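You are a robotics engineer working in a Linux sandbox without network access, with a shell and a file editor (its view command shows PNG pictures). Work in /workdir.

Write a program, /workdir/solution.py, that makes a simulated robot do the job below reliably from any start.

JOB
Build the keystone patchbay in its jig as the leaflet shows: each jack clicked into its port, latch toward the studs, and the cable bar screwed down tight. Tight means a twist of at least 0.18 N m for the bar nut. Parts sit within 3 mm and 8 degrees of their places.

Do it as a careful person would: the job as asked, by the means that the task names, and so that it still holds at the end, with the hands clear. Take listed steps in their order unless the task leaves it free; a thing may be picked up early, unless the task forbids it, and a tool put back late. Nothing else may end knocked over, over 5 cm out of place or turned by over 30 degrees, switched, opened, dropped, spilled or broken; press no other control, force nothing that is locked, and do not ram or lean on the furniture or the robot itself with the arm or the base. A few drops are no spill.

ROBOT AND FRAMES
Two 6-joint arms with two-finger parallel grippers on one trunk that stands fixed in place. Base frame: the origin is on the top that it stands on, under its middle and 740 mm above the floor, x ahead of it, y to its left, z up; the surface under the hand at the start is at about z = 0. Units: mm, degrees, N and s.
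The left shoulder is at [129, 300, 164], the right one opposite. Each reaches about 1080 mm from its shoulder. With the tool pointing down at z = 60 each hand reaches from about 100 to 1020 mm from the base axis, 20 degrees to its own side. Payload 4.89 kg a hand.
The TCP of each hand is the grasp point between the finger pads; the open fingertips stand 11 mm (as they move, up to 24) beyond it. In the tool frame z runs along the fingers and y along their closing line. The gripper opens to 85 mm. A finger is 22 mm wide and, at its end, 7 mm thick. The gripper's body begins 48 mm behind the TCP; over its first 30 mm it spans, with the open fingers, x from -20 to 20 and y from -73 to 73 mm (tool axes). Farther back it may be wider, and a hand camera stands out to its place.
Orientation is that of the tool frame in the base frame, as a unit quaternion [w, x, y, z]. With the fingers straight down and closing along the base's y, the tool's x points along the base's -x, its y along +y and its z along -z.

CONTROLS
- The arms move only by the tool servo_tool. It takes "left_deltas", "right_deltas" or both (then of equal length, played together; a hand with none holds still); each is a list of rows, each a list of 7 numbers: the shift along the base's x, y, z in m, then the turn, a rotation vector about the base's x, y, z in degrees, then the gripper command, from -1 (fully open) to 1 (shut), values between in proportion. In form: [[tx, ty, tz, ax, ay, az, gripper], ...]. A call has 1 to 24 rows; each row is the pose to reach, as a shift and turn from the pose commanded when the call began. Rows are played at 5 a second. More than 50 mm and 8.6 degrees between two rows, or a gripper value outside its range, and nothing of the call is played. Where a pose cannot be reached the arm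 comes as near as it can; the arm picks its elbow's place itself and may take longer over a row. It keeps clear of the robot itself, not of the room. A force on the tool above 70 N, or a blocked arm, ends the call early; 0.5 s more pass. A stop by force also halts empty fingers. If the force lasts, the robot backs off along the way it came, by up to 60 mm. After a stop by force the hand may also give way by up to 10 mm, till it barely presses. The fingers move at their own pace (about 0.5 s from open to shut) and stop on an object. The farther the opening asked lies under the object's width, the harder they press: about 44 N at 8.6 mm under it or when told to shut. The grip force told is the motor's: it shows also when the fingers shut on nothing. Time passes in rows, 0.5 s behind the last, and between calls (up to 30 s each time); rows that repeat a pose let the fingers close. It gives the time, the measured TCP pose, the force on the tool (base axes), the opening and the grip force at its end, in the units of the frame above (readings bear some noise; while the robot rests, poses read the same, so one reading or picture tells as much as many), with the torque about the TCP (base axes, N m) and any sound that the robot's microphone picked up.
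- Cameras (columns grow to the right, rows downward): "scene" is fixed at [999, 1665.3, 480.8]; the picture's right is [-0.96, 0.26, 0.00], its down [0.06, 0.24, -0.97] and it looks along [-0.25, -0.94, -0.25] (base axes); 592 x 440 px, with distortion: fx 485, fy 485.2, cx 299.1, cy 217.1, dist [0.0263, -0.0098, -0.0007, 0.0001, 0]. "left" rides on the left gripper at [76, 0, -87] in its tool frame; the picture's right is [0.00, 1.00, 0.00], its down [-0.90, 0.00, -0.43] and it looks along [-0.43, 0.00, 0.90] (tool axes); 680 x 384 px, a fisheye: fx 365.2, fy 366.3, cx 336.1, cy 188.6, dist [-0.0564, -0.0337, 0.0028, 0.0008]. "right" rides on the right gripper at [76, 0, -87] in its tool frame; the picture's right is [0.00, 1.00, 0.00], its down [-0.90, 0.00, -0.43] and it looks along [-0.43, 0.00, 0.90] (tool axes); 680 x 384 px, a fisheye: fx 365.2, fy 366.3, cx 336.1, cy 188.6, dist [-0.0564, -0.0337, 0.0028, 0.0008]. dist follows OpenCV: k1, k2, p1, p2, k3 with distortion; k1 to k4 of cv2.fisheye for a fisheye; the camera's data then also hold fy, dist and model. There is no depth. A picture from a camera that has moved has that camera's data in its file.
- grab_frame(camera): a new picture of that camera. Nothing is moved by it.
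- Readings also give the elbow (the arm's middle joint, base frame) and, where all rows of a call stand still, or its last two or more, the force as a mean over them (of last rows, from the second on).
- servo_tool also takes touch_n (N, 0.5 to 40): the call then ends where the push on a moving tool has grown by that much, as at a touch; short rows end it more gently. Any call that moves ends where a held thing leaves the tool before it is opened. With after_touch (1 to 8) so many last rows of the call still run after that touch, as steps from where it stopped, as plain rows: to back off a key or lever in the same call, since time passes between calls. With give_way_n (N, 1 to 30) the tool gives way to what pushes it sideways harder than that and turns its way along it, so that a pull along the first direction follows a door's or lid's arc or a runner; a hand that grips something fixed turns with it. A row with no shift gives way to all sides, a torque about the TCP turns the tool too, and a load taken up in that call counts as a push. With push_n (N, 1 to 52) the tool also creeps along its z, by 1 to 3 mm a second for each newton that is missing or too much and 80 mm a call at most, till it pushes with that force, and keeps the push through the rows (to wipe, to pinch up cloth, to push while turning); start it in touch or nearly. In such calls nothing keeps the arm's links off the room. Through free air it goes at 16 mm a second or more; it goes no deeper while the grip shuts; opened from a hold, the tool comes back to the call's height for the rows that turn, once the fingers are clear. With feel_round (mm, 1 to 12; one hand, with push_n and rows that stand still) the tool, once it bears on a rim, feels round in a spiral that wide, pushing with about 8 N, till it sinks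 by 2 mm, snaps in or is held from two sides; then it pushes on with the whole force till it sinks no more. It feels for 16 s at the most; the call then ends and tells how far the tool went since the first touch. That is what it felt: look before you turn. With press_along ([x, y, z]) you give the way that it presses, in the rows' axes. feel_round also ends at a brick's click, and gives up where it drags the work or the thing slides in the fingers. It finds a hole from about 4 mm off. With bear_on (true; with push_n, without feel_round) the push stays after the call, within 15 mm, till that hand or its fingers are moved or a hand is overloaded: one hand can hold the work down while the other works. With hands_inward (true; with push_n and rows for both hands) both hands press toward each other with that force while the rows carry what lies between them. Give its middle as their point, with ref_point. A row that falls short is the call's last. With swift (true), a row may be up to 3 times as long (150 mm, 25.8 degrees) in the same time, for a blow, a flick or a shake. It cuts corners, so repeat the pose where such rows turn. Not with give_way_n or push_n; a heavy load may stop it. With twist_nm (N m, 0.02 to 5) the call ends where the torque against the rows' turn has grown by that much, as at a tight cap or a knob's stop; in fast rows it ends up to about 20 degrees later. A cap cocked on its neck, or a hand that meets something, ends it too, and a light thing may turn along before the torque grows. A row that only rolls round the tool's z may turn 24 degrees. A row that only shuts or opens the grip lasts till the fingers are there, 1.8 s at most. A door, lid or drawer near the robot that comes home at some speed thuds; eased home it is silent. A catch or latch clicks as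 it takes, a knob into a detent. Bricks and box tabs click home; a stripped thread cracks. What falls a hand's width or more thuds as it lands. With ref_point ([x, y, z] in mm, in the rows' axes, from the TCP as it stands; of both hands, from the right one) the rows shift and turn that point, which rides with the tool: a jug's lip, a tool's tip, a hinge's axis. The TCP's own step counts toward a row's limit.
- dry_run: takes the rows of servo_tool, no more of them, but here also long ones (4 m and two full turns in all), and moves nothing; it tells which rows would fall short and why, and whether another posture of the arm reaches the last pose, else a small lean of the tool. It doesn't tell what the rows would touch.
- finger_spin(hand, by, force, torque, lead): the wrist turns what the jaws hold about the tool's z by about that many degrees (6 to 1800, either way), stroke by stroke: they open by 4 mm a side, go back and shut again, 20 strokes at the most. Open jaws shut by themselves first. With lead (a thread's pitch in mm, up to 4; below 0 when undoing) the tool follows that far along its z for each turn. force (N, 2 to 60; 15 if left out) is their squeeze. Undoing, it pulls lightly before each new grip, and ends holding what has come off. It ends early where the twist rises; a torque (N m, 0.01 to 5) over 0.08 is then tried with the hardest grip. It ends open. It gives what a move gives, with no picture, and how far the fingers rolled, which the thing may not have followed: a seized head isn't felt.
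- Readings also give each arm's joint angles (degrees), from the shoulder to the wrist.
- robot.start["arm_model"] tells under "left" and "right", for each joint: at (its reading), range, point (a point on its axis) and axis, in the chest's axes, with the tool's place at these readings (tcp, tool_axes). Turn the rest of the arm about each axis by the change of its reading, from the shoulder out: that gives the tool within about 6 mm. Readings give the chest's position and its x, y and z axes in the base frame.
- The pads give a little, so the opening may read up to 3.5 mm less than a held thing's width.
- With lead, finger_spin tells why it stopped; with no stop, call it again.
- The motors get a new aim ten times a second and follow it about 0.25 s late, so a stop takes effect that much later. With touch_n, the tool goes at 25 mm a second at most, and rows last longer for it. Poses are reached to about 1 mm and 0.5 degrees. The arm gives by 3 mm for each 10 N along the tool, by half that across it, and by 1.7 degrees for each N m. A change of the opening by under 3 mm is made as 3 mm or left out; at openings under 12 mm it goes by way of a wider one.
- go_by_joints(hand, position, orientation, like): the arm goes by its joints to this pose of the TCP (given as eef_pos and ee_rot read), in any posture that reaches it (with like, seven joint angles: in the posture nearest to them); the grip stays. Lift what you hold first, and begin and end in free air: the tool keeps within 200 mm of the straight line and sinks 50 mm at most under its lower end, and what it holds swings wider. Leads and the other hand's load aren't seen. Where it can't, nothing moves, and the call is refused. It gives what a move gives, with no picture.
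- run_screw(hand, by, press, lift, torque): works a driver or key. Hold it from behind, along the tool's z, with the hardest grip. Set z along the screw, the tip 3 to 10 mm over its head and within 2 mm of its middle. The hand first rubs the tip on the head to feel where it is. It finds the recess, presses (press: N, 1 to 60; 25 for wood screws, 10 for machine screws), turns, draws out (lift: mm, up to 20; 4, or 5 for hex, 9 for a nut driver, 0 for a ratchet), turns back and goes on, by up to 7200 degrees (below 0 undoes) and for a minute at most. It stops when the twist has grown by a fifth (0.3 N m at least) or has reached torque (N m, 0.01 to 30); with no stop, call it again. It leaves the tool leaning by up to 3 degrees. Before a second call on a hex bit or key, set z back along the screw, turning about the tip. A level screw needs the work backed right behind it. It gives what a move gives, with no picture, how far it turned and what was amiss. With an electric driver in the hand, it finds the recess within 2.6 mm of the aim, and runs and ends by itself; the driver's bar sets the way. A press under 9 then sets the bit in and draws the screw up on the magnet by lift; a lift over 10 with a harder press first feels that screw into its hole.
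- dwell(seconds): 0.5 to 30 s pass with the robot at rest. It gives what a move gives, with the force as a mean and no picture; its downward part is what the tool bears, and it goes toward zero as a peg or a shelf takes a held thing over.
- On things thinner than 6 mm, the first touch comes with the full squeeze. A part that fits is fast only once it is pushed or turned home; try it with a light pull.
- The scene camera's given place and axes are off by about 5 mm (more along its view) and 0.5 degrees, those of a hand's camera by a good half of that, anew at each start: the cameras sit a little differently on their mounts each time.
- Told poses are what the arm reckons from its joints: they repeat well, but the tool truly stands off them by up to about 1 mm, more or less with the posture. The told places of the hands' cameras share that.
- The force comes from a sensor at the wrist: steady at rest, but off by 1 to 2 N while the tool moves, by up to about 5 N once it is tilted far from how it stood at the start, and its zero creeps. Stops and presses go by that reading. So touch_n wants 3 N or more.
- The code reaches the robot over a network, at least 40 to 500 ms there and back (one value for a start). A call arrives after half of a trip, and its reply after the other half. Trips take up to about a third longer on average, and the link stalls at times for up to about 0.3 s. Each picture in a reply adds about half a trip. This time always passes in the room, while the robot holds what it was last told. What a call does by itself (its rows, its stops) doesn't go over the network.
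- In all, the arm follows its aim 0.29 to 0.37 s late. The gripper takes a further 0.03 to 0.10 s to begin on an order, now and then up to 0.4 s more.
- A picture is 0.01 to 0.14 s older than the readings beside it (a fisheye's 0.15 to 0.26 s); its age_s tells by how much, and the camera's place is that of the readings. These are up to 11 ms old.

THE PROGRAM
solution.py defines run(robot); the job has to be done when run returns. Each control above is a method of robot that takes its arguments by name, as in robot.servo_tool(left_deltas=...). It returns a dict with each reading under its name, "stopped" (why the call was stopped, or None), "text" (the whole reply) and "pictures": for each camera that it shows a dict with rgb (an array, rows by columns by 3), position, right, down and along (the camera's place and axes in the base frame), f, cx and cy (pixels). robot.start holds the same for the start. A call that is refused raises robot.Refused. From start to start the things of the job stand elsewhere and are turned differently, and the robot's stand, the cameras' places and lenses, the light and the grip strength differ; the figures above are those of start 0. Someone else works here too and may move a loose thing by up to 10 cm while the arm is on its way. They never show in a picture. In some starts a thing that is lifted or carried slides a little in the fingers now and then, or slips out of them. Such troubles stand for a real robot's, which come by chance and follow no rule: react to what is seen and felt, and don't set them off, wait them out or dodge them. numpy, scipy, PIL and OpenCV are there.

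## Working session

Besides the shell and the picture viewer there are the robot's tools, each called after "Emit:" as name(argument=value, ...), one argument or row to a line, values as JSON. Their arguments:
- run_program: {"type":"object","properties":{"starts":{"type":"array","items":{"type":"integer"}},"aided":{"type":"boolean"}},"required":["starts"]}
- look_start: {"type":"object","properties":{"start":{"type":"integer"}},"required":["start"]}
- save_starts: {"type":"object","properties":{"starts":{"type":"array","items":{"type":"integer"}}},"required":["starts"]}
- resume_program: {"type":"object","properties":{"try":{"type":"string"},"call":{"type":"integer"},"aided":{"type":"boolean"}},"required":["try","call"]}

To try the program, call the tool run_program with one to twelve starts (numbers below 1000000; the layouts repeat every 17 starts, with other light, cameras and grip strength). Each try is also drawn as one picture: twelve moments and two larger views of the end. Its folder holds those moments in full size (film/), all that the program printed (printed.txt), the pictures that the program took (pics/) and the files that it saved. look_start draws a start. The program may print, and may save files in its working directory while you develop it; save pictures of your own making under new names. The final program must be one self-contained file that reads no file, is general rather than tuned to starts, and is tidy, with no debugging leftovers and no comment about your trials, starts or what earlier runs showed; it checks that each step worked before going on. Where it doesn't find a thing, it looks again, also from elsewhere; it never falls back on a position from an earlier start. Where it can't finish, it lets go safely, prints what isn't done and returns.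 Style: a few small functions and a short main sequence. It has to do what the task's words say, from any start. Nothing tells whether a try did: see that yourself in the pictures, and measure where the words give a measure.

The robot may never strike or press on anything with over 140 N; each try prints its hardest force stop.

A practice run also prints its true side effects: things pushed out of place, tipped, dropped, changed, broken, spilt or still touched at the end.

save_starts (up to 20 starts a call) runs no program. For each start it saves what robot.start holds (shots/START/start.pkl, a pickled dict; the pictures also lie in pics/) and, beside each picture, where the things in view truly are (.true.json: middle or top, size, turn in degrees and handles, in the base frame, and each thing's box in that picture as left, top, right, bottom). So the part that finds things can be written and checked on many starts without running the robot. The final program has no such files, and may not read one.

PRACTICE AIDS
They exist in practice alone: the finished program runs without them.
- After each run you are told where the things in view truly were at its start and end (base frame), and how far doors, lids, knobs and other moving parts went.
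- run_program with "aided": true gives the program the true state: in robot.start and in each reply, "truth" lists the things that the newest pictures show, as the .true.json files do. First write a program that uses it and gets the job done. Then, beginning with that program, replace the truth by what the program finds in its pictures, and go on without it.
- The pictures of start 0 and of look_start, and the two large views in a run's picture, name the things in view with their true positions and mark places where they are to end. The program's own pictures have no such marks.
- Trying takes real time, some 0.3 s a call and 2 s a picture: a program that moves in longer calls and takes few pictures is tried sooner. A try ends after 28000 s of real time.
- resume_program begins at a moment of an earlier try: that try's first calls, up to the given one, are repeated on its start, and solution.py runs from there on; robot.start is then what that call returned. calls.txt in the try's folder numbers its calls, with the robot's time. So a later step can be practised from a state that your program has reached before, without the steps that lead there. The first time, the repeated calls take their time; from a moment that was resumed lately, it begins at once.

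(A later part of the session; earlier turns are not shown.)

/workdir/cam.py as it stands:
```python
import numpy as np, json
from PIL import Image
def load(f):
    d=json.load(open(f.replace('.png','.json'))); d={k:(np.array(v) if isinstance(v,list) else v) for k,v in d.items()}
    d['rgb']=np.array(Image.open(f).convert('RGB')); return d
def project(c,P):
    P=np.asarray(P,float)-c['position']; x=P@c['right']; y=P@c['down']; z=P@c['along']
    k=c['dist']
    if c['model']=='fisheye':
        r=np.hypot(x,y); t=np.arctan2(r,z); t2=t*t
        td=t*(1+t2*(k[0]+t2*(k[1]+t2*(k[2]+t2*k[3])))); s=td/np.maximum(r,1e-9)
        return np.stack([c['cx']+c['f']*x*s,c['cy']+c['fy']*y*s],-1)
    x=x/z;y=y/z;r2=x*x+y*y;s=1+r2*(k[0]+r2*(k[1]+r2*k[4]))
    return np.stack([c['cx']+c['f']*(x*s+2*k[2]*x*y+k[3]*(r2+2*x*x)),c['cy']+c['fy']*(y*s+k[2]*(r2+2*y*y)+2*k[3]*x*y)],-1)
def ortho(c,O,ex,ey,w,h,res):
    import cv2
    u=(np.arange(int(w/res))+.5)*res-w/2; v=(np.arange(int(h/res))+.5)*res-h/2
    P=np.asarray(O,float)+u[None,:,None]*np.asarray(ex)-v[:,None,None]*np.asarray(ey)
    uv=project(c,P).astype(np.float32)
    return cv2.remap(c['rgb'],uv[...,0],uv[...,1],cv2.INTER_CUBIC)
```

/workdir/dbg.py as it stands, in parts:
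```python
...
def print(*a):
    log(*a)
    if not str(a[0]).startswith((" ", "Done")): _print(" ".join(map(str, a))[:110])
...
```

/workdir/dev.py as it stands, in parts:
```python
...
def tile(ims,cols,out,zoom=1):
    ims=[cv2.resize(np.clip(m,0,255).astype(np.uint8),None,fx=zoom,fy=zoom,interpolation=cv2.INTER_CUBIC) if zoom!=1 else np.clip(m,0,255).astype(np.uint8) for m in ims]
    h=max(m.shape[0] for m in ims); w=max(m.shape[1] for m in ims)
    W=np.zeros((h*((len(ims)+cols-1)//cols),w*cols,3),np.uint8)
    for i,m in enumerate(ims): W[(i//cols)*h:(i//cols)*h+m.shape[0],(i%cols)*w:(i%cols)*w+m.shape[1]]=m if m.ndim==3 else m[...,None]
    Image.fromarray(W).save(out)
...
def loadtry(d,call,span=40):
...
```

```bash
cd /workdir; cat build.sh dbg.py drops.py inj.py lg.sh mkresume.py ex12.py dev.py; cat layouts.txt | head -60
```

```text
#!/bin/bash
# usage: build.sh [experiment file]  - concatenates the sources (and an experiment) into solution.py
cd /workdir; cat src/*.py $@ > solution.py; python3 -m py_compile solution.py


import pickle, time, traceback
np.set_printoptions(suppress=True, precision=1, linewidth=200)
LOG = open("log.txt", "w"); STATE = dict(calls=0, t=0, truth=None, shots=[], depth=0, marks=[])
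_print = print
def log(*a): _print(f"{STATE['calls']:4d} {STATE['t']:6.0f} " + " " * STATE["depth"], *a, file=LOG, flush=True)
def print(*a):
    log(*a)
    if not str(a[0]).startswith((" ", "Done")): _print(" ".join(map(str, a))[:110])
class Proxy:
    def __init__(s, r): s.r, s.start, s.Refused = r, r.start, r.Refused
    def __getattr__(s, n):
        def call(**k):
            STATE["calls"] += 1
            try: out = getattr(s.r, n)(**k)
            except s.Refused as e: log("refused", n, e); raise
            STATE["t"] = out.get("time_s", STATE["t"])
            if n == "grab_frame": STATE["truth"] = out.get("truth")
            heard = [l for l in out["text"].split("\n") if "heard" in l or l.startswith("hardest") and l != STATE.get("hardest")]
            for l in heard:
                if l.startswith("hardest"): STATE["hardest"] = l; _print(l)
            opts = {a: b for a, b in k.items() if "deltas" not in a}
            if n not in ("dry_run", "grab_frame") and (heard or out.get("stopped") or opts):
                h = k.get("hand") or [a for a in k if "deltas" in a][0][:-7]
                log(" ", n[:6], opts, "z", out[h + "_eef_pos"][2], "F", out[h + "_wrist_force"], "Tz", out[h + "_wrist_torque"][2], "gap", out[h + "_finger_gap"], ("touch" if "as was asked" in str(out.get("stopped")) else str(out.get("stopped") or "")[:150]), *heard)
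            return out
        return call
def truth_near(pose):
    T = [t for t in STATE["truth"] or [] if "centre" in t]
    if not T: return ""
    t = min(T, key=lambda t: np.linalg.norm(np.subtract(t["centre"], pose[:3, 3])))
    return f"| {t['name']} true-est {np.subtract(t['centre'], pose[:3, 3])} tilt {t.get('tilt')} est {np.degrees(np.arccos(np.clip(pose[2, 2], -1, 1))):.0f}"
def loc(cell, pose): return carry(inverse(cell.panel), pose[:3, 3])
def wrap(name, after):
    f = globals()[name]
    def g(*a, **k):
        out = f(*a, **k); after(out, *a, **k); return out
    globals()[name] = g
_shoot = Cell.shoot
def shoot(s, arm):
    shot = _shoot(s, arm)
    STATE["shots"].append(dict(call=STATE["calls"], name=arm.name, gap=arm.gap, pose=arm.pose, joints=[(a.name, a.joints) for a in s.arms], truth=STATE["truth"], grasp=arm.grasp,
        part=arm.part and (arm.part.kind.name, arm.part.colour), lens={k: v for k, v in shot.lens.items() if k != "rgb"}))
    if arm.part: log("held", f"gap {arm.gap}", truth_near(arm.held()))
    return shot
Cell.shoot = shoot
def _moved(m, cell, *a):
    lean = lambda P: round(np.degrees(np.arccos(min(1, -(P @ m.grasp)[2, 2]))))
    log("MOVE", m.part.colour, m.arm.name, loc(cell, m.start), "->", "seat" if m.final else loc(cell, m.end), "lean", lean(m.start), lean(m.end), "width", round(m.part.kind.width(m.grasp), 1), "CRAMPED" * bool(m.opening - m.part.kind.width(m.grasp) < 10))
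wrap("next_move", _moved)
wrap("seen_panel", lambda p, cell, *a: log("panel", step_between(cell.panel, p @ cell.panel)))
wrap("examine", lambda ok, cell, part, *a, **k: log("examine", part.colour, ok, loc(cell, part.pose), "flat" if part.flat else "LEANING", truth_near(part.pose)))
wrap("seen_at", lambda pose, cell, part, start, *a, **k: log("seen_at", step_between(start, pose), truth_near(pose)))
wrap("spot_parts", lambda _, cell, *a, **k: log("spotted", [(p.colour, *loc(cell, p.pose)[:2].round().astype(int).tolist(), round(float(p.score), 2)) for p in cell.parts if not p.fitted]))
wrap("calibrate", lambda _, cell, arm, *a: log("calibrated", arm.name, step_between(np.eye(4), arm.mount_error), cell.panel[:2, 3], round(heading(cell.panel[:, 0]), 2)))
def snapshot(cell, tag):
    STATE["marks"].append(dict(call=STATE["calls"], tag=tag, panel=cell.panel, order=[a.name for a in cell.arms], arms={a.name: (a.mount_error, a.wood, a.aim, a.opening, a.tare) for a in cell.arms},
        parts=[(p.kind.name, p.colour, p.pose, p.score, p.examined, p.flat, p.fitted) for p in cell.parts]))
    pickle.dump((STATE["shots"], STATE["marks"]), open("data.pkl", "wb"))
_locate = locate
def locate(cell, seat):
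    STATE["cell"] = cell; snapshot(cell, seat.name); log("LOCATE", seat.name); return _locate(cell, seat)
_run = run
def run(robot):
    t0 = time.time()
    try: (resume if "RESUME" in globals() else _run)(Proxy(robot))
    except Exception: log(traceback.format_exc()); _print(traceback.format_exc()[-700:])
    if "cell" in STATE: snapshot(STATE["cell"], "end")
    _print("sim", STATE["t"], "real", round(time.time() - t0), "calls", STATE["calls"])

def resume(robot):
    import base64
    m, model = pickle.loads(base64.b64decode(RESUME)); robot.start = dict(model, **robot.start); cell = Cell(robot); STATE["calls"] = m["call"]
    cell.panel = m["panel"]; cell.arms.sort(key=lambda a: m["order"].index(a.name))
    for a in cell.arms: a.mount_error, a.wood, a.aim, a.opening, a.tare = m["arms"][a.name]
    for n, c, pose, score, ex, flat, fit in m["parts"]:
        p = Part({k.name: k for k in (JACK, NUT, SPACER, BAR)}[n], c, pose, score); p.examined, p.flat, p.fitted = ex, flat, fit; cell.parts.append(p)
    to_do = list(seats()); k = [s.name for s in to_do].index(m["tag"])
    build(cell, globals().get("PICK", lambda x: x)(to_do[k:]))
CHANCE = dict(jack=0.3, spacer=0.6, bar=0.6, nut=0.6)

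NAMES = {"jack": "panel jack", "spacer": "spacer tube", "nut": "bar nut", "bar": "cable bar"}
INJ = dict(n=collections.Counter(), rng=None)
_take = take
def take(cell, move):
    _take(cell, move)
    tag, arm = STATE["marks"][-1]["tag"], move.arm
    rng = INJ["rng"] = INJ["rng"] or np.random.default_rng(int(abs(move.start[:3, 3].sum()) * 1000))
    if INJ["n"][tag] >= 2 or rng.random() > CHANCE[move.part.kind.name]: return
    INJ["n"][tag] += 1
    a, b = (shift(z=HOVER) @ p @ arm.grasp for p in (move.start, move.end))
    arm.rise(HOVER)
    for t in (min(rng.uniform(-0.1, 1.4), 1), 1, 0):
        try: cell.go(arm, nudged(a, step_between(a, b) * max(t, 0) + np.r_[rng.normal(0, 8, 2), rng.uniform(0, 50), rng.normal(0, 4, 3)])); break
        except Trouble as e:
            if "left the tool" in str(e): raise
    at = loc(cell, arm.held()); arm.grip(arm.gap + 14); arm.grip(0); cell.shoot(arm)
    raise Trouble(f"INJECTED at {at.round()}")
_locate2 = locate
def locate(cell, seat):
    part = _locate2(cell, seat)
    T = [t for t in STATE["truth"] if t["name"] == NAMES[seat.kind.name]]
    if not T or min(np.linalg.norm(t["centre"] - part.pose[:3, 3]) for t in T) > 4: log("Trouble FALSE FIND", part, loc(cell, part.pose))
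    return part
def build(cell, to_do):
    for seat in to_do[:]:
        if install(cell, seat): print(f"Done: {seat.name}."); to_do.remove(seat)
        elif seat.kind is not JACK: break
    cell.park(cell.arms[0])
#!/bin/bash
# context of the troubles in a run: lg.sh run [before] [after]
grep -B${2:-8} -A${3:-6} "Trouble\|Traceback" runs/$1/log.txt | cut -c1-${4:-210} | sed 's/; the commanded pose is now the measured one//'
import pickle,sys,base64,os
d,call=sys.argv[1],int(sys.argv[2]); marks=pickle.load(open(f'runs/{d}/data.pkl','rb'))[1]
m=[m for m in marks if m['call']<=call and m['tag']!='end'][-1]; st=pickle.load(open('shots/0/start.pkl','rb'))
open('res.py','w').write('\nRESUME=%r\n'%base64.b64encode(pickle.dumps((m,{'arm_model':st['arm_model']})))+(f'PICK=lambda x:{sys.argv[3]}\n' if len(sys.argv)>3 else ''))
os.system('./build.sh dbg.py res.py '+os.environ.get('EXTRA','')); print('resume',d,'at call',m['call'],m['tag'])

def build(cell, to_do):
    seat = to_do[0]; part = locate(cell, seat); out = []
    for arm in list(cell.arms):
        cell.go(arm, viewing(carry(cell.panel, (40, 20, 16)), heading(cell.panel[:, 0]) + 90, 0, 300), 41)
        pl = Planner(cell, part, seat, cramped=True); pl.slack = 16; n = 0
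        for number, ways in list(pl.grasps("start").items())[::3]:
            tool = part.pose @ pl.choices[number][0]; j = arm.solve(tool)
            if j is None or arm.solve(shift(z=60) @ tool) is None: continue
            cl = arm.clearances(j, hand_balls(41), pl.room, pl.idle[arm])
            if cl[0] < -35: continue
            path = next(cell.routes(arm, arm.solve(shift(z=60) @ tool), arm.balls(41), 50), None)
            if path is None: continue
            poses = [arm.skeleton(q)[0] for q in path] + [tool]; rows = arm.rows(poses)
            picks = np.linspace(0, len(rows) - 1, min(len(rows), 24)).round().astype(int)
            text = cell.robot.dry_run(**{arm.name + "_deltas": [rows[i] for i in picks]})["text"]
            out.append((arm.name, tool, j, cl, text, [poses[i] for i in picks])); log(arm.name, j.round(), cl, len(picks), text[:260].replace("\n", " "))
    pickle.dump(out, open("dry.pkl", "wb"))
import os, glob, pickle, json, time
exec(''.join(open(f).read() for f in sorted(glob.glob('/workdir/src/*.py'))))
from PIL import Image
import cam
np.set_printoptions(suppress=True,precision=2,linewidth=200)
class FakeArm:
    def __init__(s): s.gap=85.; s.mount_error=np.eye(4)
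def tile(ims,cols,out,zoom=1):
    ims=[cv2.resize(np.clip(m,0,255).astype(np.uint8),None,fx=zoom,fy=zoom,interpolation=cv2.INTER_CUBIC) if zoom!=1 else np.clip(m,0,255).astype(np.uint8) for m in ims]
    h=max(m.shape[0] for m in ims); w=max(m.shape[1] for m in ims)
    W=np.zeros((h*((len(ims)+cols-1)//cols),w*cols,3),np.uint8)
    for i,m in enumerate(ims): W[(i//cols)*h:(i//cols)*h+m.shape[0],(i%cols)*w:(i%cols)*w+m.shape[1]]=m if m.ndim==3 else m[...,None]
    Image.fromarray(W).save(out)
def loadshot(f,A):
    d=pickle.load(open(f,'rb')); A.gap=d['gap']; return Shot(d['lens'],A,TRUNK)
def adj(s,P):
    R=s.pose[:3,:3]; lever=P[:3,3]-s.pose[:3,3]
    J=np.zeros((6,12)); J[:,:6]=np.eye(6); J[:3,6:9]=-R; J[3:,9:]=-R; J[:3,9:]=np.radians(np.cross(lever,R.T)).T
    return J
def fitdims(D,keys,model,P,ps,gain=1.3,h=.3):
    def res(d):
        S=model(d); return np.concatenate([((p.rgb-p.shade(p.draw(S,Q)[1]))*p.inside[...,None]).ravel() for p,Q in zip(ps,P)])
    r=res(D); w=1/(1+(r/20)**2); J=np.array([(res(dict(D,**{k:D[k]+h}))-res(dict(D,**{k:D[k]-h})))/(2*h) for k in keys])
    d=-np.linalg.solve((J*w)@J.T+1e3*np.eye(len(J)),(J*w)@r)
    for k,v in zip(keys,d): D[k]=round(float(D[k]+gain*np.clip(v,-.7,.7)),2)
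def outline(p,S,J,gain=1.3,z=2):
    f=p.draw(S,J)[1]; im=cv2.resize(np.clip(p.rgb*gain,0,255),None,fx=z,fy=z,interpolation=cv2.INTER_CUBIC)
    f=cv2.resize(cv2.medianBlur(f.astype(np.float32),3),None,fx=z,fy=z,interpolation=cv2.INTER_NEAREST)
    e=np.zeros(f.shape,bool); e[1:]|=f[1:]!=f[:-1]; e[:,1:]|=f[:,1:]!=f[:,:-1]; im[e]=im[e]*.4+np.array([0,255,0])*.6; return im
def big(im,z=2): return cv2.resize(np.clip(im,0,255),None,fx=z,fy=z,interpolation=cv2.INTER_CUBIC)
class FakeRobot:
    class Refused(Exception): pass
    def __init__(s):
        s.start=pickle.load(open('/workdir/shots/0/start.pkl','rb'))
def loadrun(d):
    P,T,_,_,out=pickle.load(open(d+'/data.pkl','rb')); cell=Cell(FakeRobot()); arms={a.name:a for a in cell.arms}; S={}
    for k,v in out.items():
        for n,j in v['joints']: arms[n].joints=j
        arms[v['name']].gap=v['gap']; S[k]=Shot(v['lens'],arms[v['name']],TRUNK+[r for a in cell.arms for r in a.skeleton(a.joints)[1][:6]]); S[k].joints=v['joints']
    cell.panel=P
    return cell,P,T,S
def ortho(s,P,z=17,res=1,xs=(-520,520),ys=(-200,300)):
    g=np.stack(np.meshgrid(np.arange(*xs,res),np.arange(*ys,res)[::-1],[z]),-1)[:,:,0]
    rgb,ins=s.sample(carry(P,g)); return rgb*ins[...,None]
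def loadcal(r):
    cell,P,T,S=loadrun(r); C=pickle.load(open('/workdir/cal.pkl','rb'))
    for a in cell.arms: a.mount_error,cell.panel,a.wood=C[r,a.name]
    return cell,P,T,S
RUNS=sorted(glob.glob('runs/01[89]_*'))
KINDN={k.name:k for k in (JACK,NUT,SPACER,BAR)}
def restore(cell,m):
    cell.panel=m['panel']; cell.arms.sort(key=lambda a:m['order'].index(a.name)); cell.parts=[]
    for a in cell.arms: a.mount_error,a.wood,a.aim,a.opening,a.tare=m['arms'][a.name]
    for n,c,pose,score,ex,flat,fit in m['parts']:
        p=Part(KINDN[n],c,pose,score); p.examined,p.flat,p.fitted=ex,flat,fit; cell.parts.append(p)
def loadtry(d,call,span=40):
    shots,marks=pickle.load(open(d+'/data.pkl','rb')); cell=Cell(FakeRobot()); restore(cell,([m for m in marks if m['call']<=call] or marks)[-1 if marks[0]['call']<=call else 0]); arms={a.name:a for a in cell.arms}; S={}
    files=sorted((f for f in glob.glob(d+'/pics/*.png') if '/000_' not in f),key=lambda f:int(os.path.basename(f).split('_')[0]))
    for v,f in zip(shots[::-1],files[::-1]):
        assert v['name'] in f
        if abs(v['call']-call)>span: continue
        for n,j in v['joints']: arms[n].joints=j
        arms[v['name']].gap=v['gap']; s=S[v['call']]=Shot(dict(v['lens'],rgb=np.array(Image.open(f).convert('RGB'))),arms[v['name']],TRUNK+[r for a in cell.arms for r in a.skeleton(a.joints)[1][:6]]); s.v=v
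    for v in shots:
        if v['call']<=call:
            for n,j in v['joints']: arms[n].joints=j
    return cell,S
def local(cell,p): return carry(inverse(cell.panel),p)
== start 0 [385.7, 452.4, 280.2] [383.7, 59.0, 281.6] [ 999.  1665.3  480.8]
   bar nut            [61.0, 75.0, 8.0] loc [381. -25.] yaw -117.0 rel 18.0 tilt 0 [26.0, 26.0, 15.0]
   bar nut            [293.0, 158.0, 16.0] loc [158.  81.] yaw -115.0 rel 20.0 tilt 0 [26.0, 26.0, 15.0]
   cable bar          [390.0, 284.0, 23.0] loc [ 1. 60.] yaw -135.0 rel 0.0 tilt 0 [240.0, 18.0, 5.0]
   keystone panel     [298.0, 376.0, 35.0] loc [  1. -70.] yaw -135.0 rel 0.0 tilt 0 [254.0, 54.0, 54.0]
   panel jack         [120.0, 207.0, 18.0] loc [246. -76.] yaw -83.0 rel 52.0 tilt 90 
   panel jack         [163.0, 263.0, 17.0] loc [176. -86.] yaw -110.0 rel 25.0 tilt 90 
   panel jack         [219.0, 56.0, 17.0] loc [283. 100.] yaw 55.0 rel -170.0 tilt 90 
   panel jack         [372.0, 555.0, 17.0] loc [-178. -144.] yaw -169.0 rel -34.0 tilt 90 
   panel jack         [488.0, 252.0, 17.0] loc [-46. 152.] yaw 98.0 rel -127.0 tilt 90 
   panel jack         [499.0, 678.0, 9.0] loc [-355. -141.] yaw 4.0 rel 139.0 tilt 90 
   panel jack         [529.0, 639.0, 13.0] loc [-349.  -93.] yaw 45.0 rel -180.0 tilt 109 
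   panel jack         [583.0, 533.0, 17.0] loc [-312.   21.] yaw -146.0 rel -11.0 tilt 90 
   patchbay kit board [348.0, 327.0, 10.0] loc [0. 0.] yaw -135.0 rel 0.0 tilt 0 [680.0, 340.0, 20.0]
   patchbay leaflet   [535.0, 99.0, 133.0] loc [ 29. 293.] yaw -136.0 rel -1.0 tilt 0 [420.0, 193.0, 265.0]
   spacer tube        [469.0, 469.0, 25.0] loc [-186.  -15.] yaw -79.0 rel 56.0 tilt 0 [14.0, 14.0, 34.0]
   spacer tube        [534.0, 310.0, 25.0] loc [-120.  144.] yaw -91.0 rel 44.0 tilt 0 [14.0, 14.0, 34.0]
== start 1 [421.4, 496.3, 320.0] [474.4, 22.7, 289.7] [1101.6 1978.   750.4]
   bar nut            [223.0, 210.0, 16.0] loc [171.  -6.] yaw 148.0 rel -77.0 tilt 0 [26.0, 26.0, 15.0]
   bar nut            [366.0, 148.0, 16.0] loc [114. 139.] yaw 156.0 rel -69.0 tilt 0 [26.0, 26.0, 15.0]
   cable bar          [390.0, 284.0, 23.0] loc [ 1. 60.] yaw -135.0 rel 0.0 tilt 0 [240.0, 18.0, 5.0]
   keystone panel     [298.0, 376.0, 35.0] loc [  1. -70.] yaw -135.0 rel 0.0 tilt 0 [254.0, 54.0, 54.0]
   panel jack         [37.0, 90.0, 9.0] loc [387. -52.] yaw 56.0 rel -169.0 tilt 90 
   panel jack         [103.0, 272.0, 17.0] loc [ 212. -134.] yaw -12.0 rel 123.0 tilt 90 
   panel jack         [170.0, 102.0, 17.0] loc [285.  33.] yaw -10.0 rel 125.0 tilt 90 
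   panel jack         [226.0, 45.0, 17.0] loc [286. 113.] yaw -169.0 rel -34.0 tilt 90 
   panel jack         [397.0, 522.0, 17.0] loc [-173. -103.] yaw 61.0 rel -164.0 tilt 90 
   panel jack         [456.0, 505.0, 17.0] loc [-202.  -49.] yaw 54.0 rel -171.0 tilt 90 
   panel jack         [485.0, 465.0, 17.0] loc [-194.   -1.] yaw 92.0 rel -133.0 tilt 90 
   panel jack         [619.0, 479.0, 17.0] loc [-299.   84.] yaw 107.0 rel -118.0 tilt 90 
   patchbay kit board [348.0, 327.0, 10.0] loc [0. 0.] yaw -135.0 rel 0.0 tilt 0 [680.0, 340.0, 20.0]
   patchbay leaflet   [539.0, 112.0, 133.0] loc [ 17. 287.] yaw -135.0 rel 0.0 tilt 0 [420.0, 193.0, 265.0]
   spacer tube        [544.0, 359.0, 25.0] loc [-161.  116.] yaw -26.0 rel 109.0 tilt 0 [14.0, 14.0, 34.0]
   spacer tube        [630.0, 632.0, 17.0] loc [-415.  -16.] yaw -116.0 rel 19.0 tilt 0 [14.0, 14.0, 34.0]
== start 2 [145.6, 790.1, 324.7] [468.9, 74.5, 264.4] [-724.1 -224.4  505.1]
   bar nut            [235.0, 402.0, 16.0] loc [  27. -133.] yaw 130.0 rel -95.0 tilt 0 [26.0, 26.0, 15.0]
   bar nut            [432.0, 418.0, 16.0] loc [-124.   -5.] yaw 132.0 rel -93.0 tilt 0 [26.0, 26.0, 15.0]
   cable bar          [390.0, 284.0, 23.0] loc [ 1. 60.] yaw -135.0 rel 0.0 tilt 0 [240.0, 18.0, 5.0]
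   keystone panel     [298.0, 376.0, 35.0] loc [  1. -70.] yaw -135.0 rel 0.0 tilt 0 [254.0, 54.0, 54.0]
   panel jack         [87.0, 95.0, 13.0] loc [349. -21.] yaw -135.0 rel 0.0 tilt 108 
   panel jack         [173.0, 228.0, 17.0] loc [194. -54.] yaw -108.0 rel 27.0 tilt 90 
   panel jack         [246.0, 82.0, 17.0] loc [245. 101.] yaw -21.0 rel 114.0 tilt 90 
   panel jack         [461.0, 468.0, 17.0] loc [-180.  -20.] yaw 69.0 rel -156.0 tilt 90 
   panel jack         [465.0, 225.0, 17.0] loc [-11. 155.] yaw 156.0 rel -69.0 tilt 90 
   panel jack         [471.0, 533.0, 17.0] loc [-233.  -59.] yaw -152.0 rel -17.0 tilt 90 
   panel jack         [524.0, 627.0, 17.0] loc [-337.  -88.] yaw 49.0 rel -176.0 tilt 90 
   panel jack         [544.0, 351.0, 17.0] loc [-156.  122.] yaw -107.0 rel 28.0 tilt 90 
   patchbay kit board [348.0, 327.0, 10.0] loc [0. 0.] yaw -135.0 rel 0.0 tilt 0 [680.0, 340.0, 20.0]
   patchbay leaflet   [550.0, 113.0, 133.0] loc [  8. 294.] yaw -136.0 rel -1.0 tilt 0 [420.0, 193.0, 265.0]
   spacer tube        [522.0, 520.0, 25.0] loc [-260.  -13.] yaw 176.0 rel -49.0 tilt 0 [14.0, 14.0, 34.0]
   spacer tube        [530.0, 471.0, 25.0] loc [-231.   27.] yaw 16.0 rel 151.0 tilt 0 [14.0, 14.0, 34.0]
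== start 3 [513.6, 572.7, 268.8] [474.3, 17.8, 326.5] [ 686.5 1640.3  461.7]
```

```bash
cd /workdir; grep -n "steel\|spacer" runs/030_start25/log.txt | cut -c1-260 | head -70
```

```text
3:  70    143  spotted [('white', 0, 130, 0.0), ('red', -176, 56, 0.97), ('green', 231, 129, 0.97), ('white', -242, 101, 0.97), ('green', 276, -71, 0.97), ('yellow', 165, -38, 0.97), ('blue', -309, 72, 0.97), ('blue', 372, 61, 0.96), ('yellow', 279, 113, 0.96)
54: 216    433  spotted [('white', 0, 130, 0.0), ('red', -176, 56, 0.97), ('white', -241, 99, 0.97), ('green', 276, -71, 0.97), ('blue', 121, 59, 0.95), ('green', 230, 130, 0.94), ('yellow', 279, 114, 0.93), ('yellow', 165, -38, 0.93), ('steel', -11, -91, 0.92
57: 229    481  examine steel True [-111.   -53.5   25. ] flat | spacer tube true-est [ 0.7  0.4 -0.1] tilt 0 est 0
66: 263    564  examine steel True [-111.1  -54.1   25. ] flat | spacer tube true-est [ 1.1 -0.2 -0.1] tilt 0 est 0
67: 263    564  MOVE steel left [-111.1  -54.1   25. ] -> [-90.  -66.   25.1] lean 0 0 width 14.1 CRAMPED
68: 268    583  seen_at [ 0.5  0.   0.   0.  -0.  -0. ] | spacer tube true-est [ 0.6 -0.2 -0.1] tilt 0 est 180
117: 395    811  examine steel False [-307.5 -220.2   17.3] flat | spacer tube true-est [ -25.8 -141.5  -10.4] tilt 90 est 176
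118: 395    811  examine orange False [-280.3 -183.9   17.6] flat | spacer tube true-est [-32.5 -96.8 -10.7] tilt 90 est 18
119: 401    820  spotted [('white', 0, 130, 0.0), ('white', -241, 99, 0.97), ('green', 276, -71, 0.97), ('green', 230, 130, 0.94), ('yellow', 279, 114, 0.93), ('yellow', 165, -38, 0.93), ('steel', -11, -91, 0.92), ('orange', -123, 207, 0.89), ('red', -177, 56,
141: 476    948  spotted [('white', 0, 130, 0.0), ('green', 230, 128, 0.97), ('red', -176, 56, 0.97), ('yellow', 165, -39, 0.97), ('white', -242, 101, 0.97), ('orange', -363, 62, 0.96), ('yellow', 279, 111, 0.96), ('green', 275, -71, 0.95), ('steel', -13, -91,
158: 535   1058  spotted [('white', 0, 130, 0.0), ('white', -242, 101, 0.97), ('yellow', 279, 111, 0.96), ('steel', -12, -91, 0.95), ('yellow', 165, -38, 0.94), ('green', 275, -69, 0.91), ('red', -175, 56, 0.89), ('green', 231, 130, 0.86), ('orange', -5, 94, 0
239: 754   1499  spotted [('white', 0, 130, 0.0), ('white', -242, 101, 0.97), ('yellow', 280, 113, 0.96), ('orange', 39, 160, 0.95), ('green', 0, 91, 0.94), ('yellow', 165, -38, 0.93), ('steel', -12, -91, 0.92), ('red', -175, 55, 0.91)]
269: 846   1673  spotted [('white', 0, 130, 0.0), ('yellow', 280, 113, 0.96), ('yellow', 165, -38, 0.93), ('red', -162, 121, 0.94), ('steel', -13, -91, 0.94), ('orange', 38, 160, 0.94), ('white', -242, 100, 0.93)]
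317: 971   1916  LOCATE the spacer on stud 1
318: 977   1923  examine steel True [-12.4 -90.   25.1] flat | spacer tube true-est [-1.   0.8 -0.1] tilt 0 est 0
319: 977   1923  MOVE steel left [-12.4 -90.   25.1] -> [-90.  -66.   25.1] lean 15 15 width 14.1 
320: 985   1945  seen_at [-0.4  1.1  0.   0.  -0.  -0. ] | spacer tube true-est [-0.5 -0.3 -0.1] tilt 0 est 180
323: 995   1962  LOCATE the spacer on stud 1
324:1001   1969  examine steel True [-89.9 -66.3  25. ] flat | spacer tube true-est [-0.3  0.4 -0.1] tilt 0 est 0
325:1001   1969  MOVE steel left [-89.9 -66.3  25. ] -> seat lean 0 0 width 14.1 
326:1005   1974  seen_at [ 0.2 -0.   0.  -0.  -0.   0. ] | spacer tube true-est [-0.5  0.4 -0.1] tilt 0 est 0
328:1009   1980  held gap 13.7 | spacer tube true-est [ 0.1  0.4 -0.2] tilt 0 est 0
329:1009   1980  seen_at [-0. -0.  0. -0.  0. -0.] | spacer tube true-est [ 0.1  0.5 -0.1] tilt 0 est 0
330:1014   1993  held gap 12.8 | spacer tube true-est [0.2 0.5 0.3] tilt 0 est 0
331:1014   1993  seen_at [ 0.5  0.4  0.  -0.  -0.  -0. ] | spacer tube true-est [-0.3  0.1  0.3] tilt 0 est 0
339:1023   2012  Done: the spacer on stud 1.
340:1023   2012  LOCATE the spacer on stud 2
341:1051   2054  spotted [('white', 0, 130, 0.0), ('yellow', 164, -39, 0.97), ('yellow', 279, 111, 0.96), ('orange', 39, 161, 0.86), ('steel', 125, -28, 0.58), ('steel', -126, -23, 0.57), ('steel', 125, 27, 0.57), ('steel', -125, 29, 0.52)]
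342:1057   2069  examine steel False [125.1 -28.3  25.3] LEANING | bar nut true-est [-35.2 -21.   -9.2] tilt 0 est 0
343:1057   2069  examine steel False [119.6   5.6  33.3] LEANING | panel jack true-est [18.8 30.9 -9.3] tilt 1 est 0
344:1063   2079  examine steel False [-105.6   24.3   25.1] LEANING | spacer tube true-est [-4.8  8.   8.9] tilt 0 est 0
345:1063   2079  examine steel False [-126.4  -23.    28.8] LEANING | spacer tube true-est [ 14.2 -40.2   5.1] tilt 0 est 0
346:1091   2127  spotted [('white', 0, 130, 0.0), ('yellow', 279, 112, 0.97), ('yellow', 164, -40, 0.97), ('orange', 39, 160, 0.97), ('steel', -124, -24, 0.62), ('steel', 122, -28, 0.57), ('steel', -126, 29, 0.56), ('steel', 124, 29, 0.55), ('steel', -189, -13
348:1098   2144  examine steel False [134.3  41.1  33.4] LEANING | panel jack true-est [ 3.9 66.3 -9.3] tilt 1 est 0
349:1098   2144  examine steel False [122.3 -28.2  26.7] LEANING | bar nut true-est [-37.3 -22.9 -10.7] tilt 0 est 0
350:1104   2156  examine steel False [-147.6   23.4   68. ] LEANING | spacer tube true-est [-33.7 -22.6 -34.1] tilt 0 est 0
351:1104   2156  examine steel False [-124.3  -24.4   28. ] LEANING | spacer tube true-est [ 16.7 -39.6   6. ] tilt 0 est 0
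352:1110   2164  examine steel False [-185. -150.   25.] LEANING | spacer tube true-est [ 10.3  -5.  -18.1] tilt 90 est 0
353:1138   2208  spotted [('white', 0, 130, 0.0), ('yellow', 164, -39, 0.97), ('yellow', 279, 112, 0.97), ('orange', 40, 160, 0.84), ('steel', 124, -26, 0.6), ('steel', 126, 26, 0.57), ('steel', -124, 29, 0.55), ('steel', 131, -107, 0.52), ('steel', -123, -23,
355:1144   2221  examine steel False [130.5  -2.8  25.1] LEANING | panel jack true-est [32.5 32.8 -1.1] tilt 1 est 0
356:1144   2221  examine steel False [124.4 -25.6  27.6] LEANING | bar nut true-est [-37.6 -19.5 -11.6] tilt 0 est 0
357:1151   2236  examine steel False [ 139.9 -102.4   25.1] LEANING | bar nut true-est [ 27.9 -62.6  -9.1] tilt 0 est 0
358:1151   2236  examine steel False [ 146.9 -102.5   25.1] LEANING | bar nut true-est [ 32.9 -57.7  -9.1] tilt 0 est 0
359:1158   2252  examine steel False [-123.1  -23.2   29.6] LEANING | spacer tube true-est [ 16.7 -37.9   4.3] tilt 0 est 0
360:1158   2252  examine steel False [-124.2   29.    25.9] LEANING | spacer tube true-est [-21.2  -2.    8. ] tilt 0 est 0
361:1164   2262  examine steel False [290.4  35.2  25.2] LEANING | bar nut true-est [ 62.8 -46.8  -9.1] tilt 0 est 0
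362:1164   2262  examine steel False [283.2  51.8  25.2] LEANING | bar nut true-est [ 46.  -40.3  -9.1] tilt 0 est 0
363:1164   2262  examine steel False [236.6  36.3  25.2] LEANING | bar nut true-est [ 24.3 -84.2  -9.1] tilt 0 est 0
364:1164   2262  Trouble with the spacer on stud 2: no steel spacer was found.
365:1164   2262  LOCATE the spacer on stud 2
366:1171   2272  examine steel False [295.5 -17.   25.2] LEANING | bar nut true-est [103.5 -79.9  -9.1] tilt 0 est 0
367:1171   2272  examine steel False [296.5 -33.   25.2] LEANING | bar nut true-est [88.6 97.6 -9.1] tilt 0 est 0
368:1171   2272  examine steel False [279.8 -21.1  25.2] LEANING | bar nut true-est [68.4 94.1 -9.1] tilt 0 est 0
369:1177   2280  spotted [('white', 0, 130, 0.0), ('steel', -285, 54, 0.47), ('steel', -180, -132, 0.45), ('steel', -217, 55, 0.45), ('steel', -213, 38, 0.44), ('steel', -283, 38, 0.44), ('steel', -499, -21, 0.43), ('steel', -285, -14, 0.43), ('steel', -215, -
370:1183   2289  examine steel False [130.5  27.2  25.2] LEANING | panel jack true-est [11.1 53.9 -1.1] tilt 1 est 0
371:1189   2297  examine steel False [-180.  -131.8   17. ] LEANING | spacer tube true-est [  0.9  11.3 -10.1] tilt 90 est 0
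372:1195   2306  examine steel False [-212.6   38.    25. ] LEANING | spacer tube true-est [-89.8 -58.6   8.9] tilt 0 est 0
373:1195   2306  examine steel False [-216.6   54.8   25. ] LEANING | spacer tube true-est [-104.6  -49.6    8.9] tilt 0 est 0
374:1201   2312  examine steel False [-208.5  -30.3   25. ] LEANING | spacer tube true-est [ -38.4 -103.6    8.9] tilt 0 est 0
375:1201   2312  examine steel False [-215.2  -13.5   25. ] LEANING | spacer tube true-est [-55.  -96.6   8.9] tilt 0 est 0
376:1229   2355  spotted [('white', 0, 130, 0.0), ('steel', -499, -21, 0.43), ('steel', 505, 164, 0.4), ('yellow', 279, 112, 0.97), ('yellow', 164, -39, 0.97), ('orange', 39, 160, 0.97), ('steel', -124, -24, 0.61), ('steel', 123, -28, 0.58), ('steel', -127, 29
378:1236   2372  examine steel False [133.8  41.8  33.4] LEANING | panel jack true-est [ 3.  66.5 -9.3] tilt 1 est 0
379:1236   2372  examine steel False [122.7 -28.2  26.7] LEANING | bar nut true-est [-37.  -22.6 -10.6] tilt 0 est 0
380:1247   2402  examine steel False [111.2 -97.8  25.1] LEANING | bar nut true-est [  4.4 -79.7  -9.1] tilt 0 est 0
381:1253   2412  examine steel False [-126.8   28.7   25.2] LEANING | spacer tube true-est [-22.8  -4.1   8.8] tilt 0 est 0
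382:1253   2412  examine steel False [-124.2  -24.5   28. ] LEANING | spacer tube true-est [ 16.8 -39.6   6. ] tilt 0 est 0
383:1281   2455  spotted [('white', 0, 130, 0.0), ('steel', 505, 164, 0.4), ('yellow', 164, -38, 0.97), ('yellow', 278, 113, 0.97), ('orange', 39, 160, 0.88), ('steel', -125, 30, 0.58), ('steel', -126, -20, 0.58), ('steel', 125, -24, 0.56), ('steel', 125, 28, 
385:1287   2469  examine steel False [124.9  27.6  26.7] LEANING | panel jack true-est [ 6.9 50.2 -2.7] tilt 1 est 0
386:1287   2469  examine steel False [125.4 -24.3  28.2] LEANING | bar nut true-est [-37.9 -17.9 -12.2] tilt 0 est 0
387:1293   2479  examine steel False [-126.   -20.3   28.8] LEANING | spacer tube true-est [ 12.6 -37.9   5.2] tilt 0 est 0
```

```bash
cd /workdir; grep -n -B14 -A12 "FALSE FIND" runs/030_start21/log.txt | cut -c1-260 | head -90; cat g1.py r8.py t_plan.py
```

```text
182-1190   2645  spotted [('white', 0, 130, 0.0), ('steel', 598, 344, 0.63), ('white', 535, 90, 0.44), ('white', -481, -67, 0.53), ('white', 584, -61, 0.52), ('yellow', 198, 3, 0.97), ('green', -11, -53, 0.97), ('steel', -230, 154, 0.97), ('yellow', -71, 73, 0
183-1190   2645  Trouble with the orange jack in port 7: no orange jack was found.
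184-1190   2645  LOCATE the green jack in port 4
185-1196   2658  examine green True [-12.4 -55.5  16.1] flat | panel jack true-est [-1.4  1.   0.9] tilt 90 est 90
186-1196   2658  MOVE green right [-12.4 -55.5  16.1] -> [-0.  72.  16.1] lean 0 0 width 24.6 
187-1204   2692  seen_at [-0.2  0.7 -0.   0.  -0.   0.1] | panel jack true-est [-1.2  0.3  0.9] tilt 90 est 90
188-1206   2698    servo_ {'touch_n': 6} z 36.5 F [0.9, -1.0, 1.5] Tz 0.01 gap 41.3 
189-1213   2710  held gap 0.0 | patchbay kit board true-est [-10.2  -9.2 -71.7] tilt 0 est 90
190-1215   2714  Trouble with the green jack in port 4: INJECTED at [-14.  72.  82.].
191-1215   2714  LOCATE the green jack in port 4
192-1221   2723  examine yellow True [-71.   72.6  15.6] flat | bar nut true-est [-0.5 -0.1  0.4] tilt 0 est 0
193-1221   2723  examine green False [-13.6  71.5  16.3] flat | patchbay kit board true-est [-10.2  -9.2  -6.3] tilt 0 est 90
194-1227   2735  spotted [('white', 0, 130, 0.0), ('steel', 598, 344, 0.63), ('white', 535, 90, 0.44), ('white', -481, -67, 0.53), ('white', 584, -61, 0.52), ('steel', -230, 154, 0.97), ('red', -354, 125, 0.95), ('green', 245, 226, 0.9), ('steel', 1, 184, 0.96
195-1233   2747  examine green True [ 9.2 33.4 18. ] LEANING | panel jack true-est [ 2.8 -2.9  2. ] tilt 87 est 89
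196:1233   2747  Trouble FALSE FIND green jack [ 9.2 33.4 18. ]
197-1233   2747  MOVE green right [ 9.2 33.4 18. ] -> [-0.  72.  16.1] lean 10 30 width 31.4 
198-1237   2770  seen_at [ 0.9 -1.2 -0.  -0.  -0.  -8.1] | panel jack true-est [ 1.9 -1.8  2. ] tilt 87 est 89
199-1237   2770  Trouble with the green jack in port 4: the green jack is no longer where it was.
200-1237   2770  LOCATE the green jack in port 4
201-1243   2780  examine green True [ 9.7 37.7 18.8] LEANING | panel jack true-est [0.2 0.4 1.2] tilt 87 est 87
202-1243   2780  MOVE green left [ 9.7 37.7 18.8] -> [-0.  72.  16.1] lean 47 0 width 31.4 
203-1251   2818  seen_at [-0.   0.4  0.   0.   0.   0.7] | panel jack true-est [0.2 0.  1.2] tilt 87 est 87
204-1253   2825    servo_ {'touch_n': 6} z 34.1 F [0.0, -1.2, -0.2] Tz -0.18 gap 47.2 
205-1261   2843  held gap 0.0 | patchbay kit board true-est [  8.7   3.2 -77.1] tilt 0 est 95
206-1263   2847  Trouble with the green jack in port 4: INJECTED at [ 8. 67. 87.].
207-1263   2847  LOCATE the green jack in port 4
208-1269   2856  examine green False [ 8.6 66.9 17.1] LEANING | patchbay kit board true-est [ 8.7  3.2 -7.1] tilt 0 est 95
from dev import *
def gains(cell,p,sh):
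    out=[]
    for pa in part_patches(cell,p,p.pose,sh,2):
        d,face,paint=pa.draw(p.kind.shape,p.pose); cov=d<np.inf
        near=ndimage.binary_dilation(cov,iterations=6)&pa.inside
        def mis(face): return np.log1p(((pa.rgb-pa.shade(face))**2).sum(-1)/MISFIT_SCALE**2)[near].sum()/pa.scale**2
        a,b=mis(pa.face.reshape(pa.size)),mis(face); out.append((a,b,near.sum()/pa.scale**2))
    a,b,n=np.sum(out,0); return np.array([(a-b)/n,b/a,b/n,Search(cell,p,sh,2).match(p.pose)[2]])
if __name__=='__main__':
  R={**pickle.load(open('res0.pkl','rb')),**pickle.load(open('res1.pkl','rb'))}; G=collections.defaultdict(list)
  for r in RUNS:
    cell,P,T,S=loadcal(r)
    for (rr,i),v in R.items():
        if rr==r:
            p=Part(KINDS[v[0]],v[0],v[1],1); G[v[0]].append(gains(cell,p,[S[f'p{i}_{k}'] for k in (0,1)]))
  for c,g in G.items(): print(c,len(g),'min',np.min(g,0),'med',np.median(g,0),'max',np.max(g,0))
  d='runs/029_start20'
  for call,pt in ((561,(-55,61,15)),(655,(-4,96,15)),(704,(165,-97,25)),(737,(151,-104,25)),(823,(164,-98,17)),(897,(-565,-27,6)),(912,(-553,-27,6)),(649,(127,30,25)),(649,(105,-27,25)),(772,(-277,51,25)),(778,(-478,-73,15)),(778,(-475,-112,15)),(952,(12,46,15))):
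    cell,S=loadtry(d,call); sh=[S[k] for k in sorted(S) if k<=call][-2:]
    for col in ('steel','white'):
        p=Part(KINDS[col],col,shift(*carry(cell.panel,pt))); ok=examine(cell,p,sh); print(call,pt,col,ok,local(cell,p.pose[:3,3]),gains(cell,p,sh) if ok else '')
from dev import *
cell,S=loadtry('runs/030_start24',542)
seat=list(seats())[4]
part=min([p for p in cell.parts if p.colour=='green' and not p.fitted],key=lambda p:np.linalg.norm(local(cell,p.pose[:3,3])[:2]-(96,-83)))
sh=[S[k] for k in sorted(S) if k<=542][-2:]
print(examine(cell,part,sh),part.pose[:3,3])
pl=Planner(cell,part,seat)
for c,h in pl.holds()[:14]:
    m=pl.effort(h,'start')[1]@pl.choices[h[1]][0]; A=h[0]; j=A.solve(m); print(round(c,1),A.name,j.round(),A.clearances(j,hand_balls(41),cell.room(part,-5),cell.idle_rods(A)),m[:3,2])
m=next_move(cell,part,seat); A=m.arm; print(A.name,A.solve(m.start@m.grasp),A.solve(m.end@m.grasp),[ (a.name,a.joints) for a in cell.arms])
tile([s.rgb for s in sh],2,'v/a.png')
from dev import *
import sys
R={**pickle.load(open('res0.pkl','rb')),**pickle.load(open('res1.pkl','rb'))}
for r in RUNS[int(sys.argv[1])::2]:
    cell,P,T,S=loadcal(r); out=[]; tt=[]
    if r==RUNS[0]: print('tool vs fk',np.abs([step_between(s.tool,s.arm.skeleton(dict(s.joints)[s.arm.name])[0]) for s in S.values()]).max(0))
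    for (rr,i),v in R.items():
        if rr==r:
            p=Part(KINDS[v[0]],v[0],v[1],1); p.examined=True; p.flat=v[6]; cell.parts.append(p)
    b=Part(BAR,'white',cell.panel@shift(0,130,22.5)); b.examined=b.flat=True; cell.parts.append(b)
    for seat in seats():
        ps=[p for p in cell.parts if p.kind is seat.kind and p.colour==seat.colour and not p.fitted]
        if not ps: continue
        p=min(ps,key=lambda p:apart(p.pose,cell.panel@seat.pose)[0]); txt=''
        for k in range(5):
            t0=time.time()
            m=Planner(cell,p,seat).toward_seat()
            if m is None: txt+='FAIL'; break
            tt.append(time.time()-t0); cell.arms.sort(key=lambda a:a is not m.arm)
            lean=lambda P:round(np.degrees(np.arccos(min(1,-(P@m.grasp)[2,2]))))
            mg=min(m.arm.clearances(m.arm.solve(shift(z=dz)@P@m.grasp),hand_balls(40),cell.room(),cell.idle_rods(m.arm))[0] for P,dz in ((m.start,0),(m.end,-18*m.final)))
            txt+=m.arm.name[0].upper()+(f'({mg:.0f})' if mg<15 else '')+('' if m.final else f'{lean(m.start)}/{lean(m.end)}'); p.pose=m.end; p.flat=True
            if m.final: p.fitted=True; break
        out.append(txt)
    print(r[-2:],' '.join(out),'t',round(sum(tt)),round(max(tt)),flush=True)
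```

```bash
cd /workdir; sed -n 66,122p runs/030_start25/log.txt | cut -c1-200; cat > s1.py <<'E'
from dev import *
ims=[]
for call in (1110,1189,1091):
    cell,S=loadtry('runs/030_start25',call)
    ks=[k for k in sorted(S) if k<=call]
    for k in (ks[-2:] if call!=1091 else ks[-4:-2]):
        s=S[k]; ims.append(s.rgb); print(k,[ (t['centre'],t['tilt'],t.get('yaw')) for t in s.v['truth'] if t['name']=='spacer tube'])
tile(ims,2,'v/a.png')
E
OMP_NUM_THREADS=1 python3 s1.py
```

```text
 263    564  examine steel True [-111.1  -54.1   25. ] flat | spacer tube true-est [ 1.1 -0.2 -0.1] tilt 0 est 0
 263    564  MOVE steel left [-111.1  -54.1   25. ] -> [-90.  -66.   25.1] lean 0 0 width 14.1 CRAMPED
 268    583  seen_at [ 0.5  0.   0.   0.  -0.  -0. ] | spacer tube true-est [ 0.6 -0.2 -0.1] tilt 0 est 180
 270    588    servo_ {'touch_n': 6} z 46.0 F [-0.8, -0.5, -0.2] Tz -0.01 gap 22.1 
 274    595    servo_ {} z 256.0 F [-1.2, -0.8, -1.1] Tz -0.02 gap 0.0 stopped in row 13 (left hand): the held thing left the tool; the commanded pose is now the measured one heard: thud
 276    598  Trouble with the blue jack in port 2: the left arm did not get through: stopped in row 13 (left hand): the held thing left the tool; the commanded pose is now the measured one.
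 276    598  LOCATE the blue jack in port 2
 282    608  examine blue True [ -6.6 150.6  18.9] flat | panel jack true-est [-0.1 -0.9  0.1] tilt 82 est 83
 282    608  MOVE blue left [ -6.6 150.6  18.9] -> [-45.   72.   18.9] lean 7 7 width 31.4 CRAMPED
 287    622  seen_at [ 0.5 -0.7  0.   0.   0.  -0.7] | panel jack true-est [-0.5 -0.2  0.1] tilt 82 est 83
 289    626    servo_ {'touch_n': 6} z 41.7 F [-1.0, -0.4, -0.8] Tz 0.02 gap 39.6 
 295    635    servo_ {'touch_n': 4} z 41.8 F [-1.0, -0.2, -0.1] Tz 0.02 gap 31.6 touch
 297    639  LOCATE the blue jack in port 2
 303    645  examine blue True [-45.4  71.1  18.9] flat | panel jack true-est [ 0.2 -0.4  0.1] tilt 82 est 83
 303    645  MOVE blue left [-45.4  71.1  18.9] -> [-45.   72.   23.7] lean 23 60 width 16.2 
 307    653  seen_at [-0.   0.2  0.  -0.   0.   0. ] | panel jack true-est [ 0.2 -0.5  0.1] tilt 82 est 83
 309    657    servo_ {'touch_n': 6} z 40.7 F [0.0, -1.6, 0.4] Tz 0.02 gap 32.4 
 315    669    servo_ {'touch_n': 4} z 37.8 F [-3.5, 3.2, -0.1] Tz 0.57 gap 16.8 touch
 317    672  LOCATE the blue jack in port 2
 323    680  examine blue True [-41.4  71.1  23.7] flat | panel jack true-est [1.  0.5 0.3] tilt 0 est 0
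 323    680  MOVE blue left [-41.4  71.1  23.7] -> seat lean 0 0 width 24.6 
 328    690  seen_at [ 0.6 -0.2  0.  -0.  -0.   0.5] | panel jack true-est [0.5 0.7 0.3] tilt 0 est 0
 330    695    servo_ {'touch_n': 6} z 47.3 F [-1.0, -0.4, -0.1] Tz 0.0 gap 40.4 
 332    696  held gap 24.8 | panel jack true-est [-0.5  0.9 -0.3] tilt 0 est 0
 332    696  seen_at [-0.2 -0.3 -0.   0.  -0.  -0.5] | panel jack true-est [-0.3  1.2  0.3] tilt 0 est 0
 337    709  held gap 24.8 | panel jack true-est [ 0.7 -0.3  0.3] tilt 3 est 0
 337    709  seen_at [-0.1  0.7 -0.   0.  -0.  -0.9] | panel jack true-est [ 0.7 -1.   0.3] tilt 3 est 0
 337    709  panel [ 0.   0.7  0.  -0.   0.  -0.2]
 340    714    servo_ {'touch_n': 5} z 54.0 F [-1.2, 0.0, -1.0] Tz -0.01 gap 24.8 touch
 341    717    servo_ {'touch_n': 22} z 48.0 F [-1.2, -1.6, 0.5] Tz 0.0 gap 24.8 touch heard: snap
 344    720  panel [ 0.4  0.5  0.  -0.   0.  -0.3]
 344    720     seated [-0.5  1.  -0.1 -0.  -0.   0. ] 0.8
 344    720  Done: the blue jack in port 2.
 344    720  LOCATE the orange jack in port 3
 350    728  examine orange True [140.9  81.7  16.2] flat | panel jack true-est [ 0.7 -0.5  0.9] tilt 90 est 90
 350    728  MOVE orange left [140.9  81.7  16.2] -> [-0.  72.  23.7] lean 30 60 width 24.6 
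 355    740  seen_at [ 0.3 -0.7  0.   0.  -0.  -0.8] | panel jack true-est [0.4 0.2 0.9] tilt 90 est 90
 357    744    servo_ {'touch_n': 6} z 36.5 F [0.2, -1.9, 0.2] Tz 0.06 gap 41.2 
 363    757    servo_ {'touch_n': 4} z 38.1 F [-3.7, 2.9, 0.5] Tz 0.56 gap 24.8 touch
 365    761  LOCATE the orange jack in port 3
 371    769  examine orange True [-0.7 71.6 23.7] flat | panel jack true-est [ 0.3 -0.2  0.3] tilt 0 est 0
 371    769  MOVE orange left [-0.7 71.6 23.7] -> seat lean 0 0 width 24.6 
 375    775  seen_at [-0.1  0.1  0.  -0.   0.  -0. ] | panel jack true-est [ 0.4 -0.3  0.3] tilt 0 est 0
 377    780    servo_ {'touch_n': 6} z 46.4 F [-1.1, -1.1, -0.6] Tz -0.01 gap 40.8 
 379    781  held gap 24.8 | panel jack true-est [ 0.3 -0.   0.8] tilt 0 est 0
 379    781  seen_at [-0.9  0.2  0.   0.  -0.   0.3] | panel jack true-est [ 1.2 -0.2  0.3] tilt 0 est 0
 384    793  held gap 24.4 | panel jack true-est [ 0.3 -0.2  1.3] tilt 9 est 0
 384    793  seen_at [-1.3 -0.6 -0.   0.   0.  -3.7] | panel jack true-est [1.6 0.4 1.3] tilt 9 est 0
 387    800    servo_ {} z 458.8 F [-0.4, -1.2, 0.2] Tz -0.05 gap 0.0 stopped in row 19 (left hand): the held thing left the tool; the commanded pose is now the measured one heard: thud
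 389    803  Trouble with the orange jack in port 3: the orange jack has slid in the fingers.
 389    803  LOCATE the orange jack in port 3
 395    811  examine steel False [-307.5 -220.2   17.3] flat | spacer tube true-est [ -25.8 -141.5  -10.4] tilt 90 est 176
 395    811  examine orange False [-280.3 -183.9   17.6] flat | spacer tube true-est [-32.5 -96.8 -10.7] tilt 90 est 18
 401    820  spotted [('white', 0, 130, 0.0), ('white', -241, 99, 0.97), ('green', 276, -71, 0.97), ('green', 230, 130, 0.94), ('yellow', 279, 114, 0.93), ('yellow', 165, -38, 0.93), ('steel', -11, -9
 407    830  examine orange True [-126.1  204.1   16.1] flat | panel jack true-est [-0.1 -0.3  0.9] tilt 90 est 90
 407    830  MOVE orange left [-126.1  204.1   16.1] -> [-0.  72.  23.7] lean 30 60 width 24.6 
 411    840  seen_at [-0.5 -0.3  0.  -0.   0.  -1. ] | panel jack true-est [0.4 0.  0.9] tilt 90 est 90
1107 [([332.0, 608.0, 7.0], 90, -22.0), ([385.0, 442.0, 34.0], 0, -158.0)]
1110 [([332.0, 608.0, 7.0], 90, -22.0), ([385.0, 442.0, 34.0], 0, -158.0)]
1186 [([332.0, 608.0, 7.0], 90, -22.0), ([385.0, 442.0, 34.0], 0, -158.0)]
1189 [([332.0, 608.0, 7.0], 90, -22.0), ([385.0, 442.0, 34.0], 0, -158.0)]
1080 [([332.0, 608.0, 7.0], 90, -22.0), ([385.0, 442.0, 34.0], 0, -158.0)]
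1084 [([332.0, 608.0, 7.0], 90, -22.0), ([385.0, 442.0, 34.0], 0, -158.0)]
```

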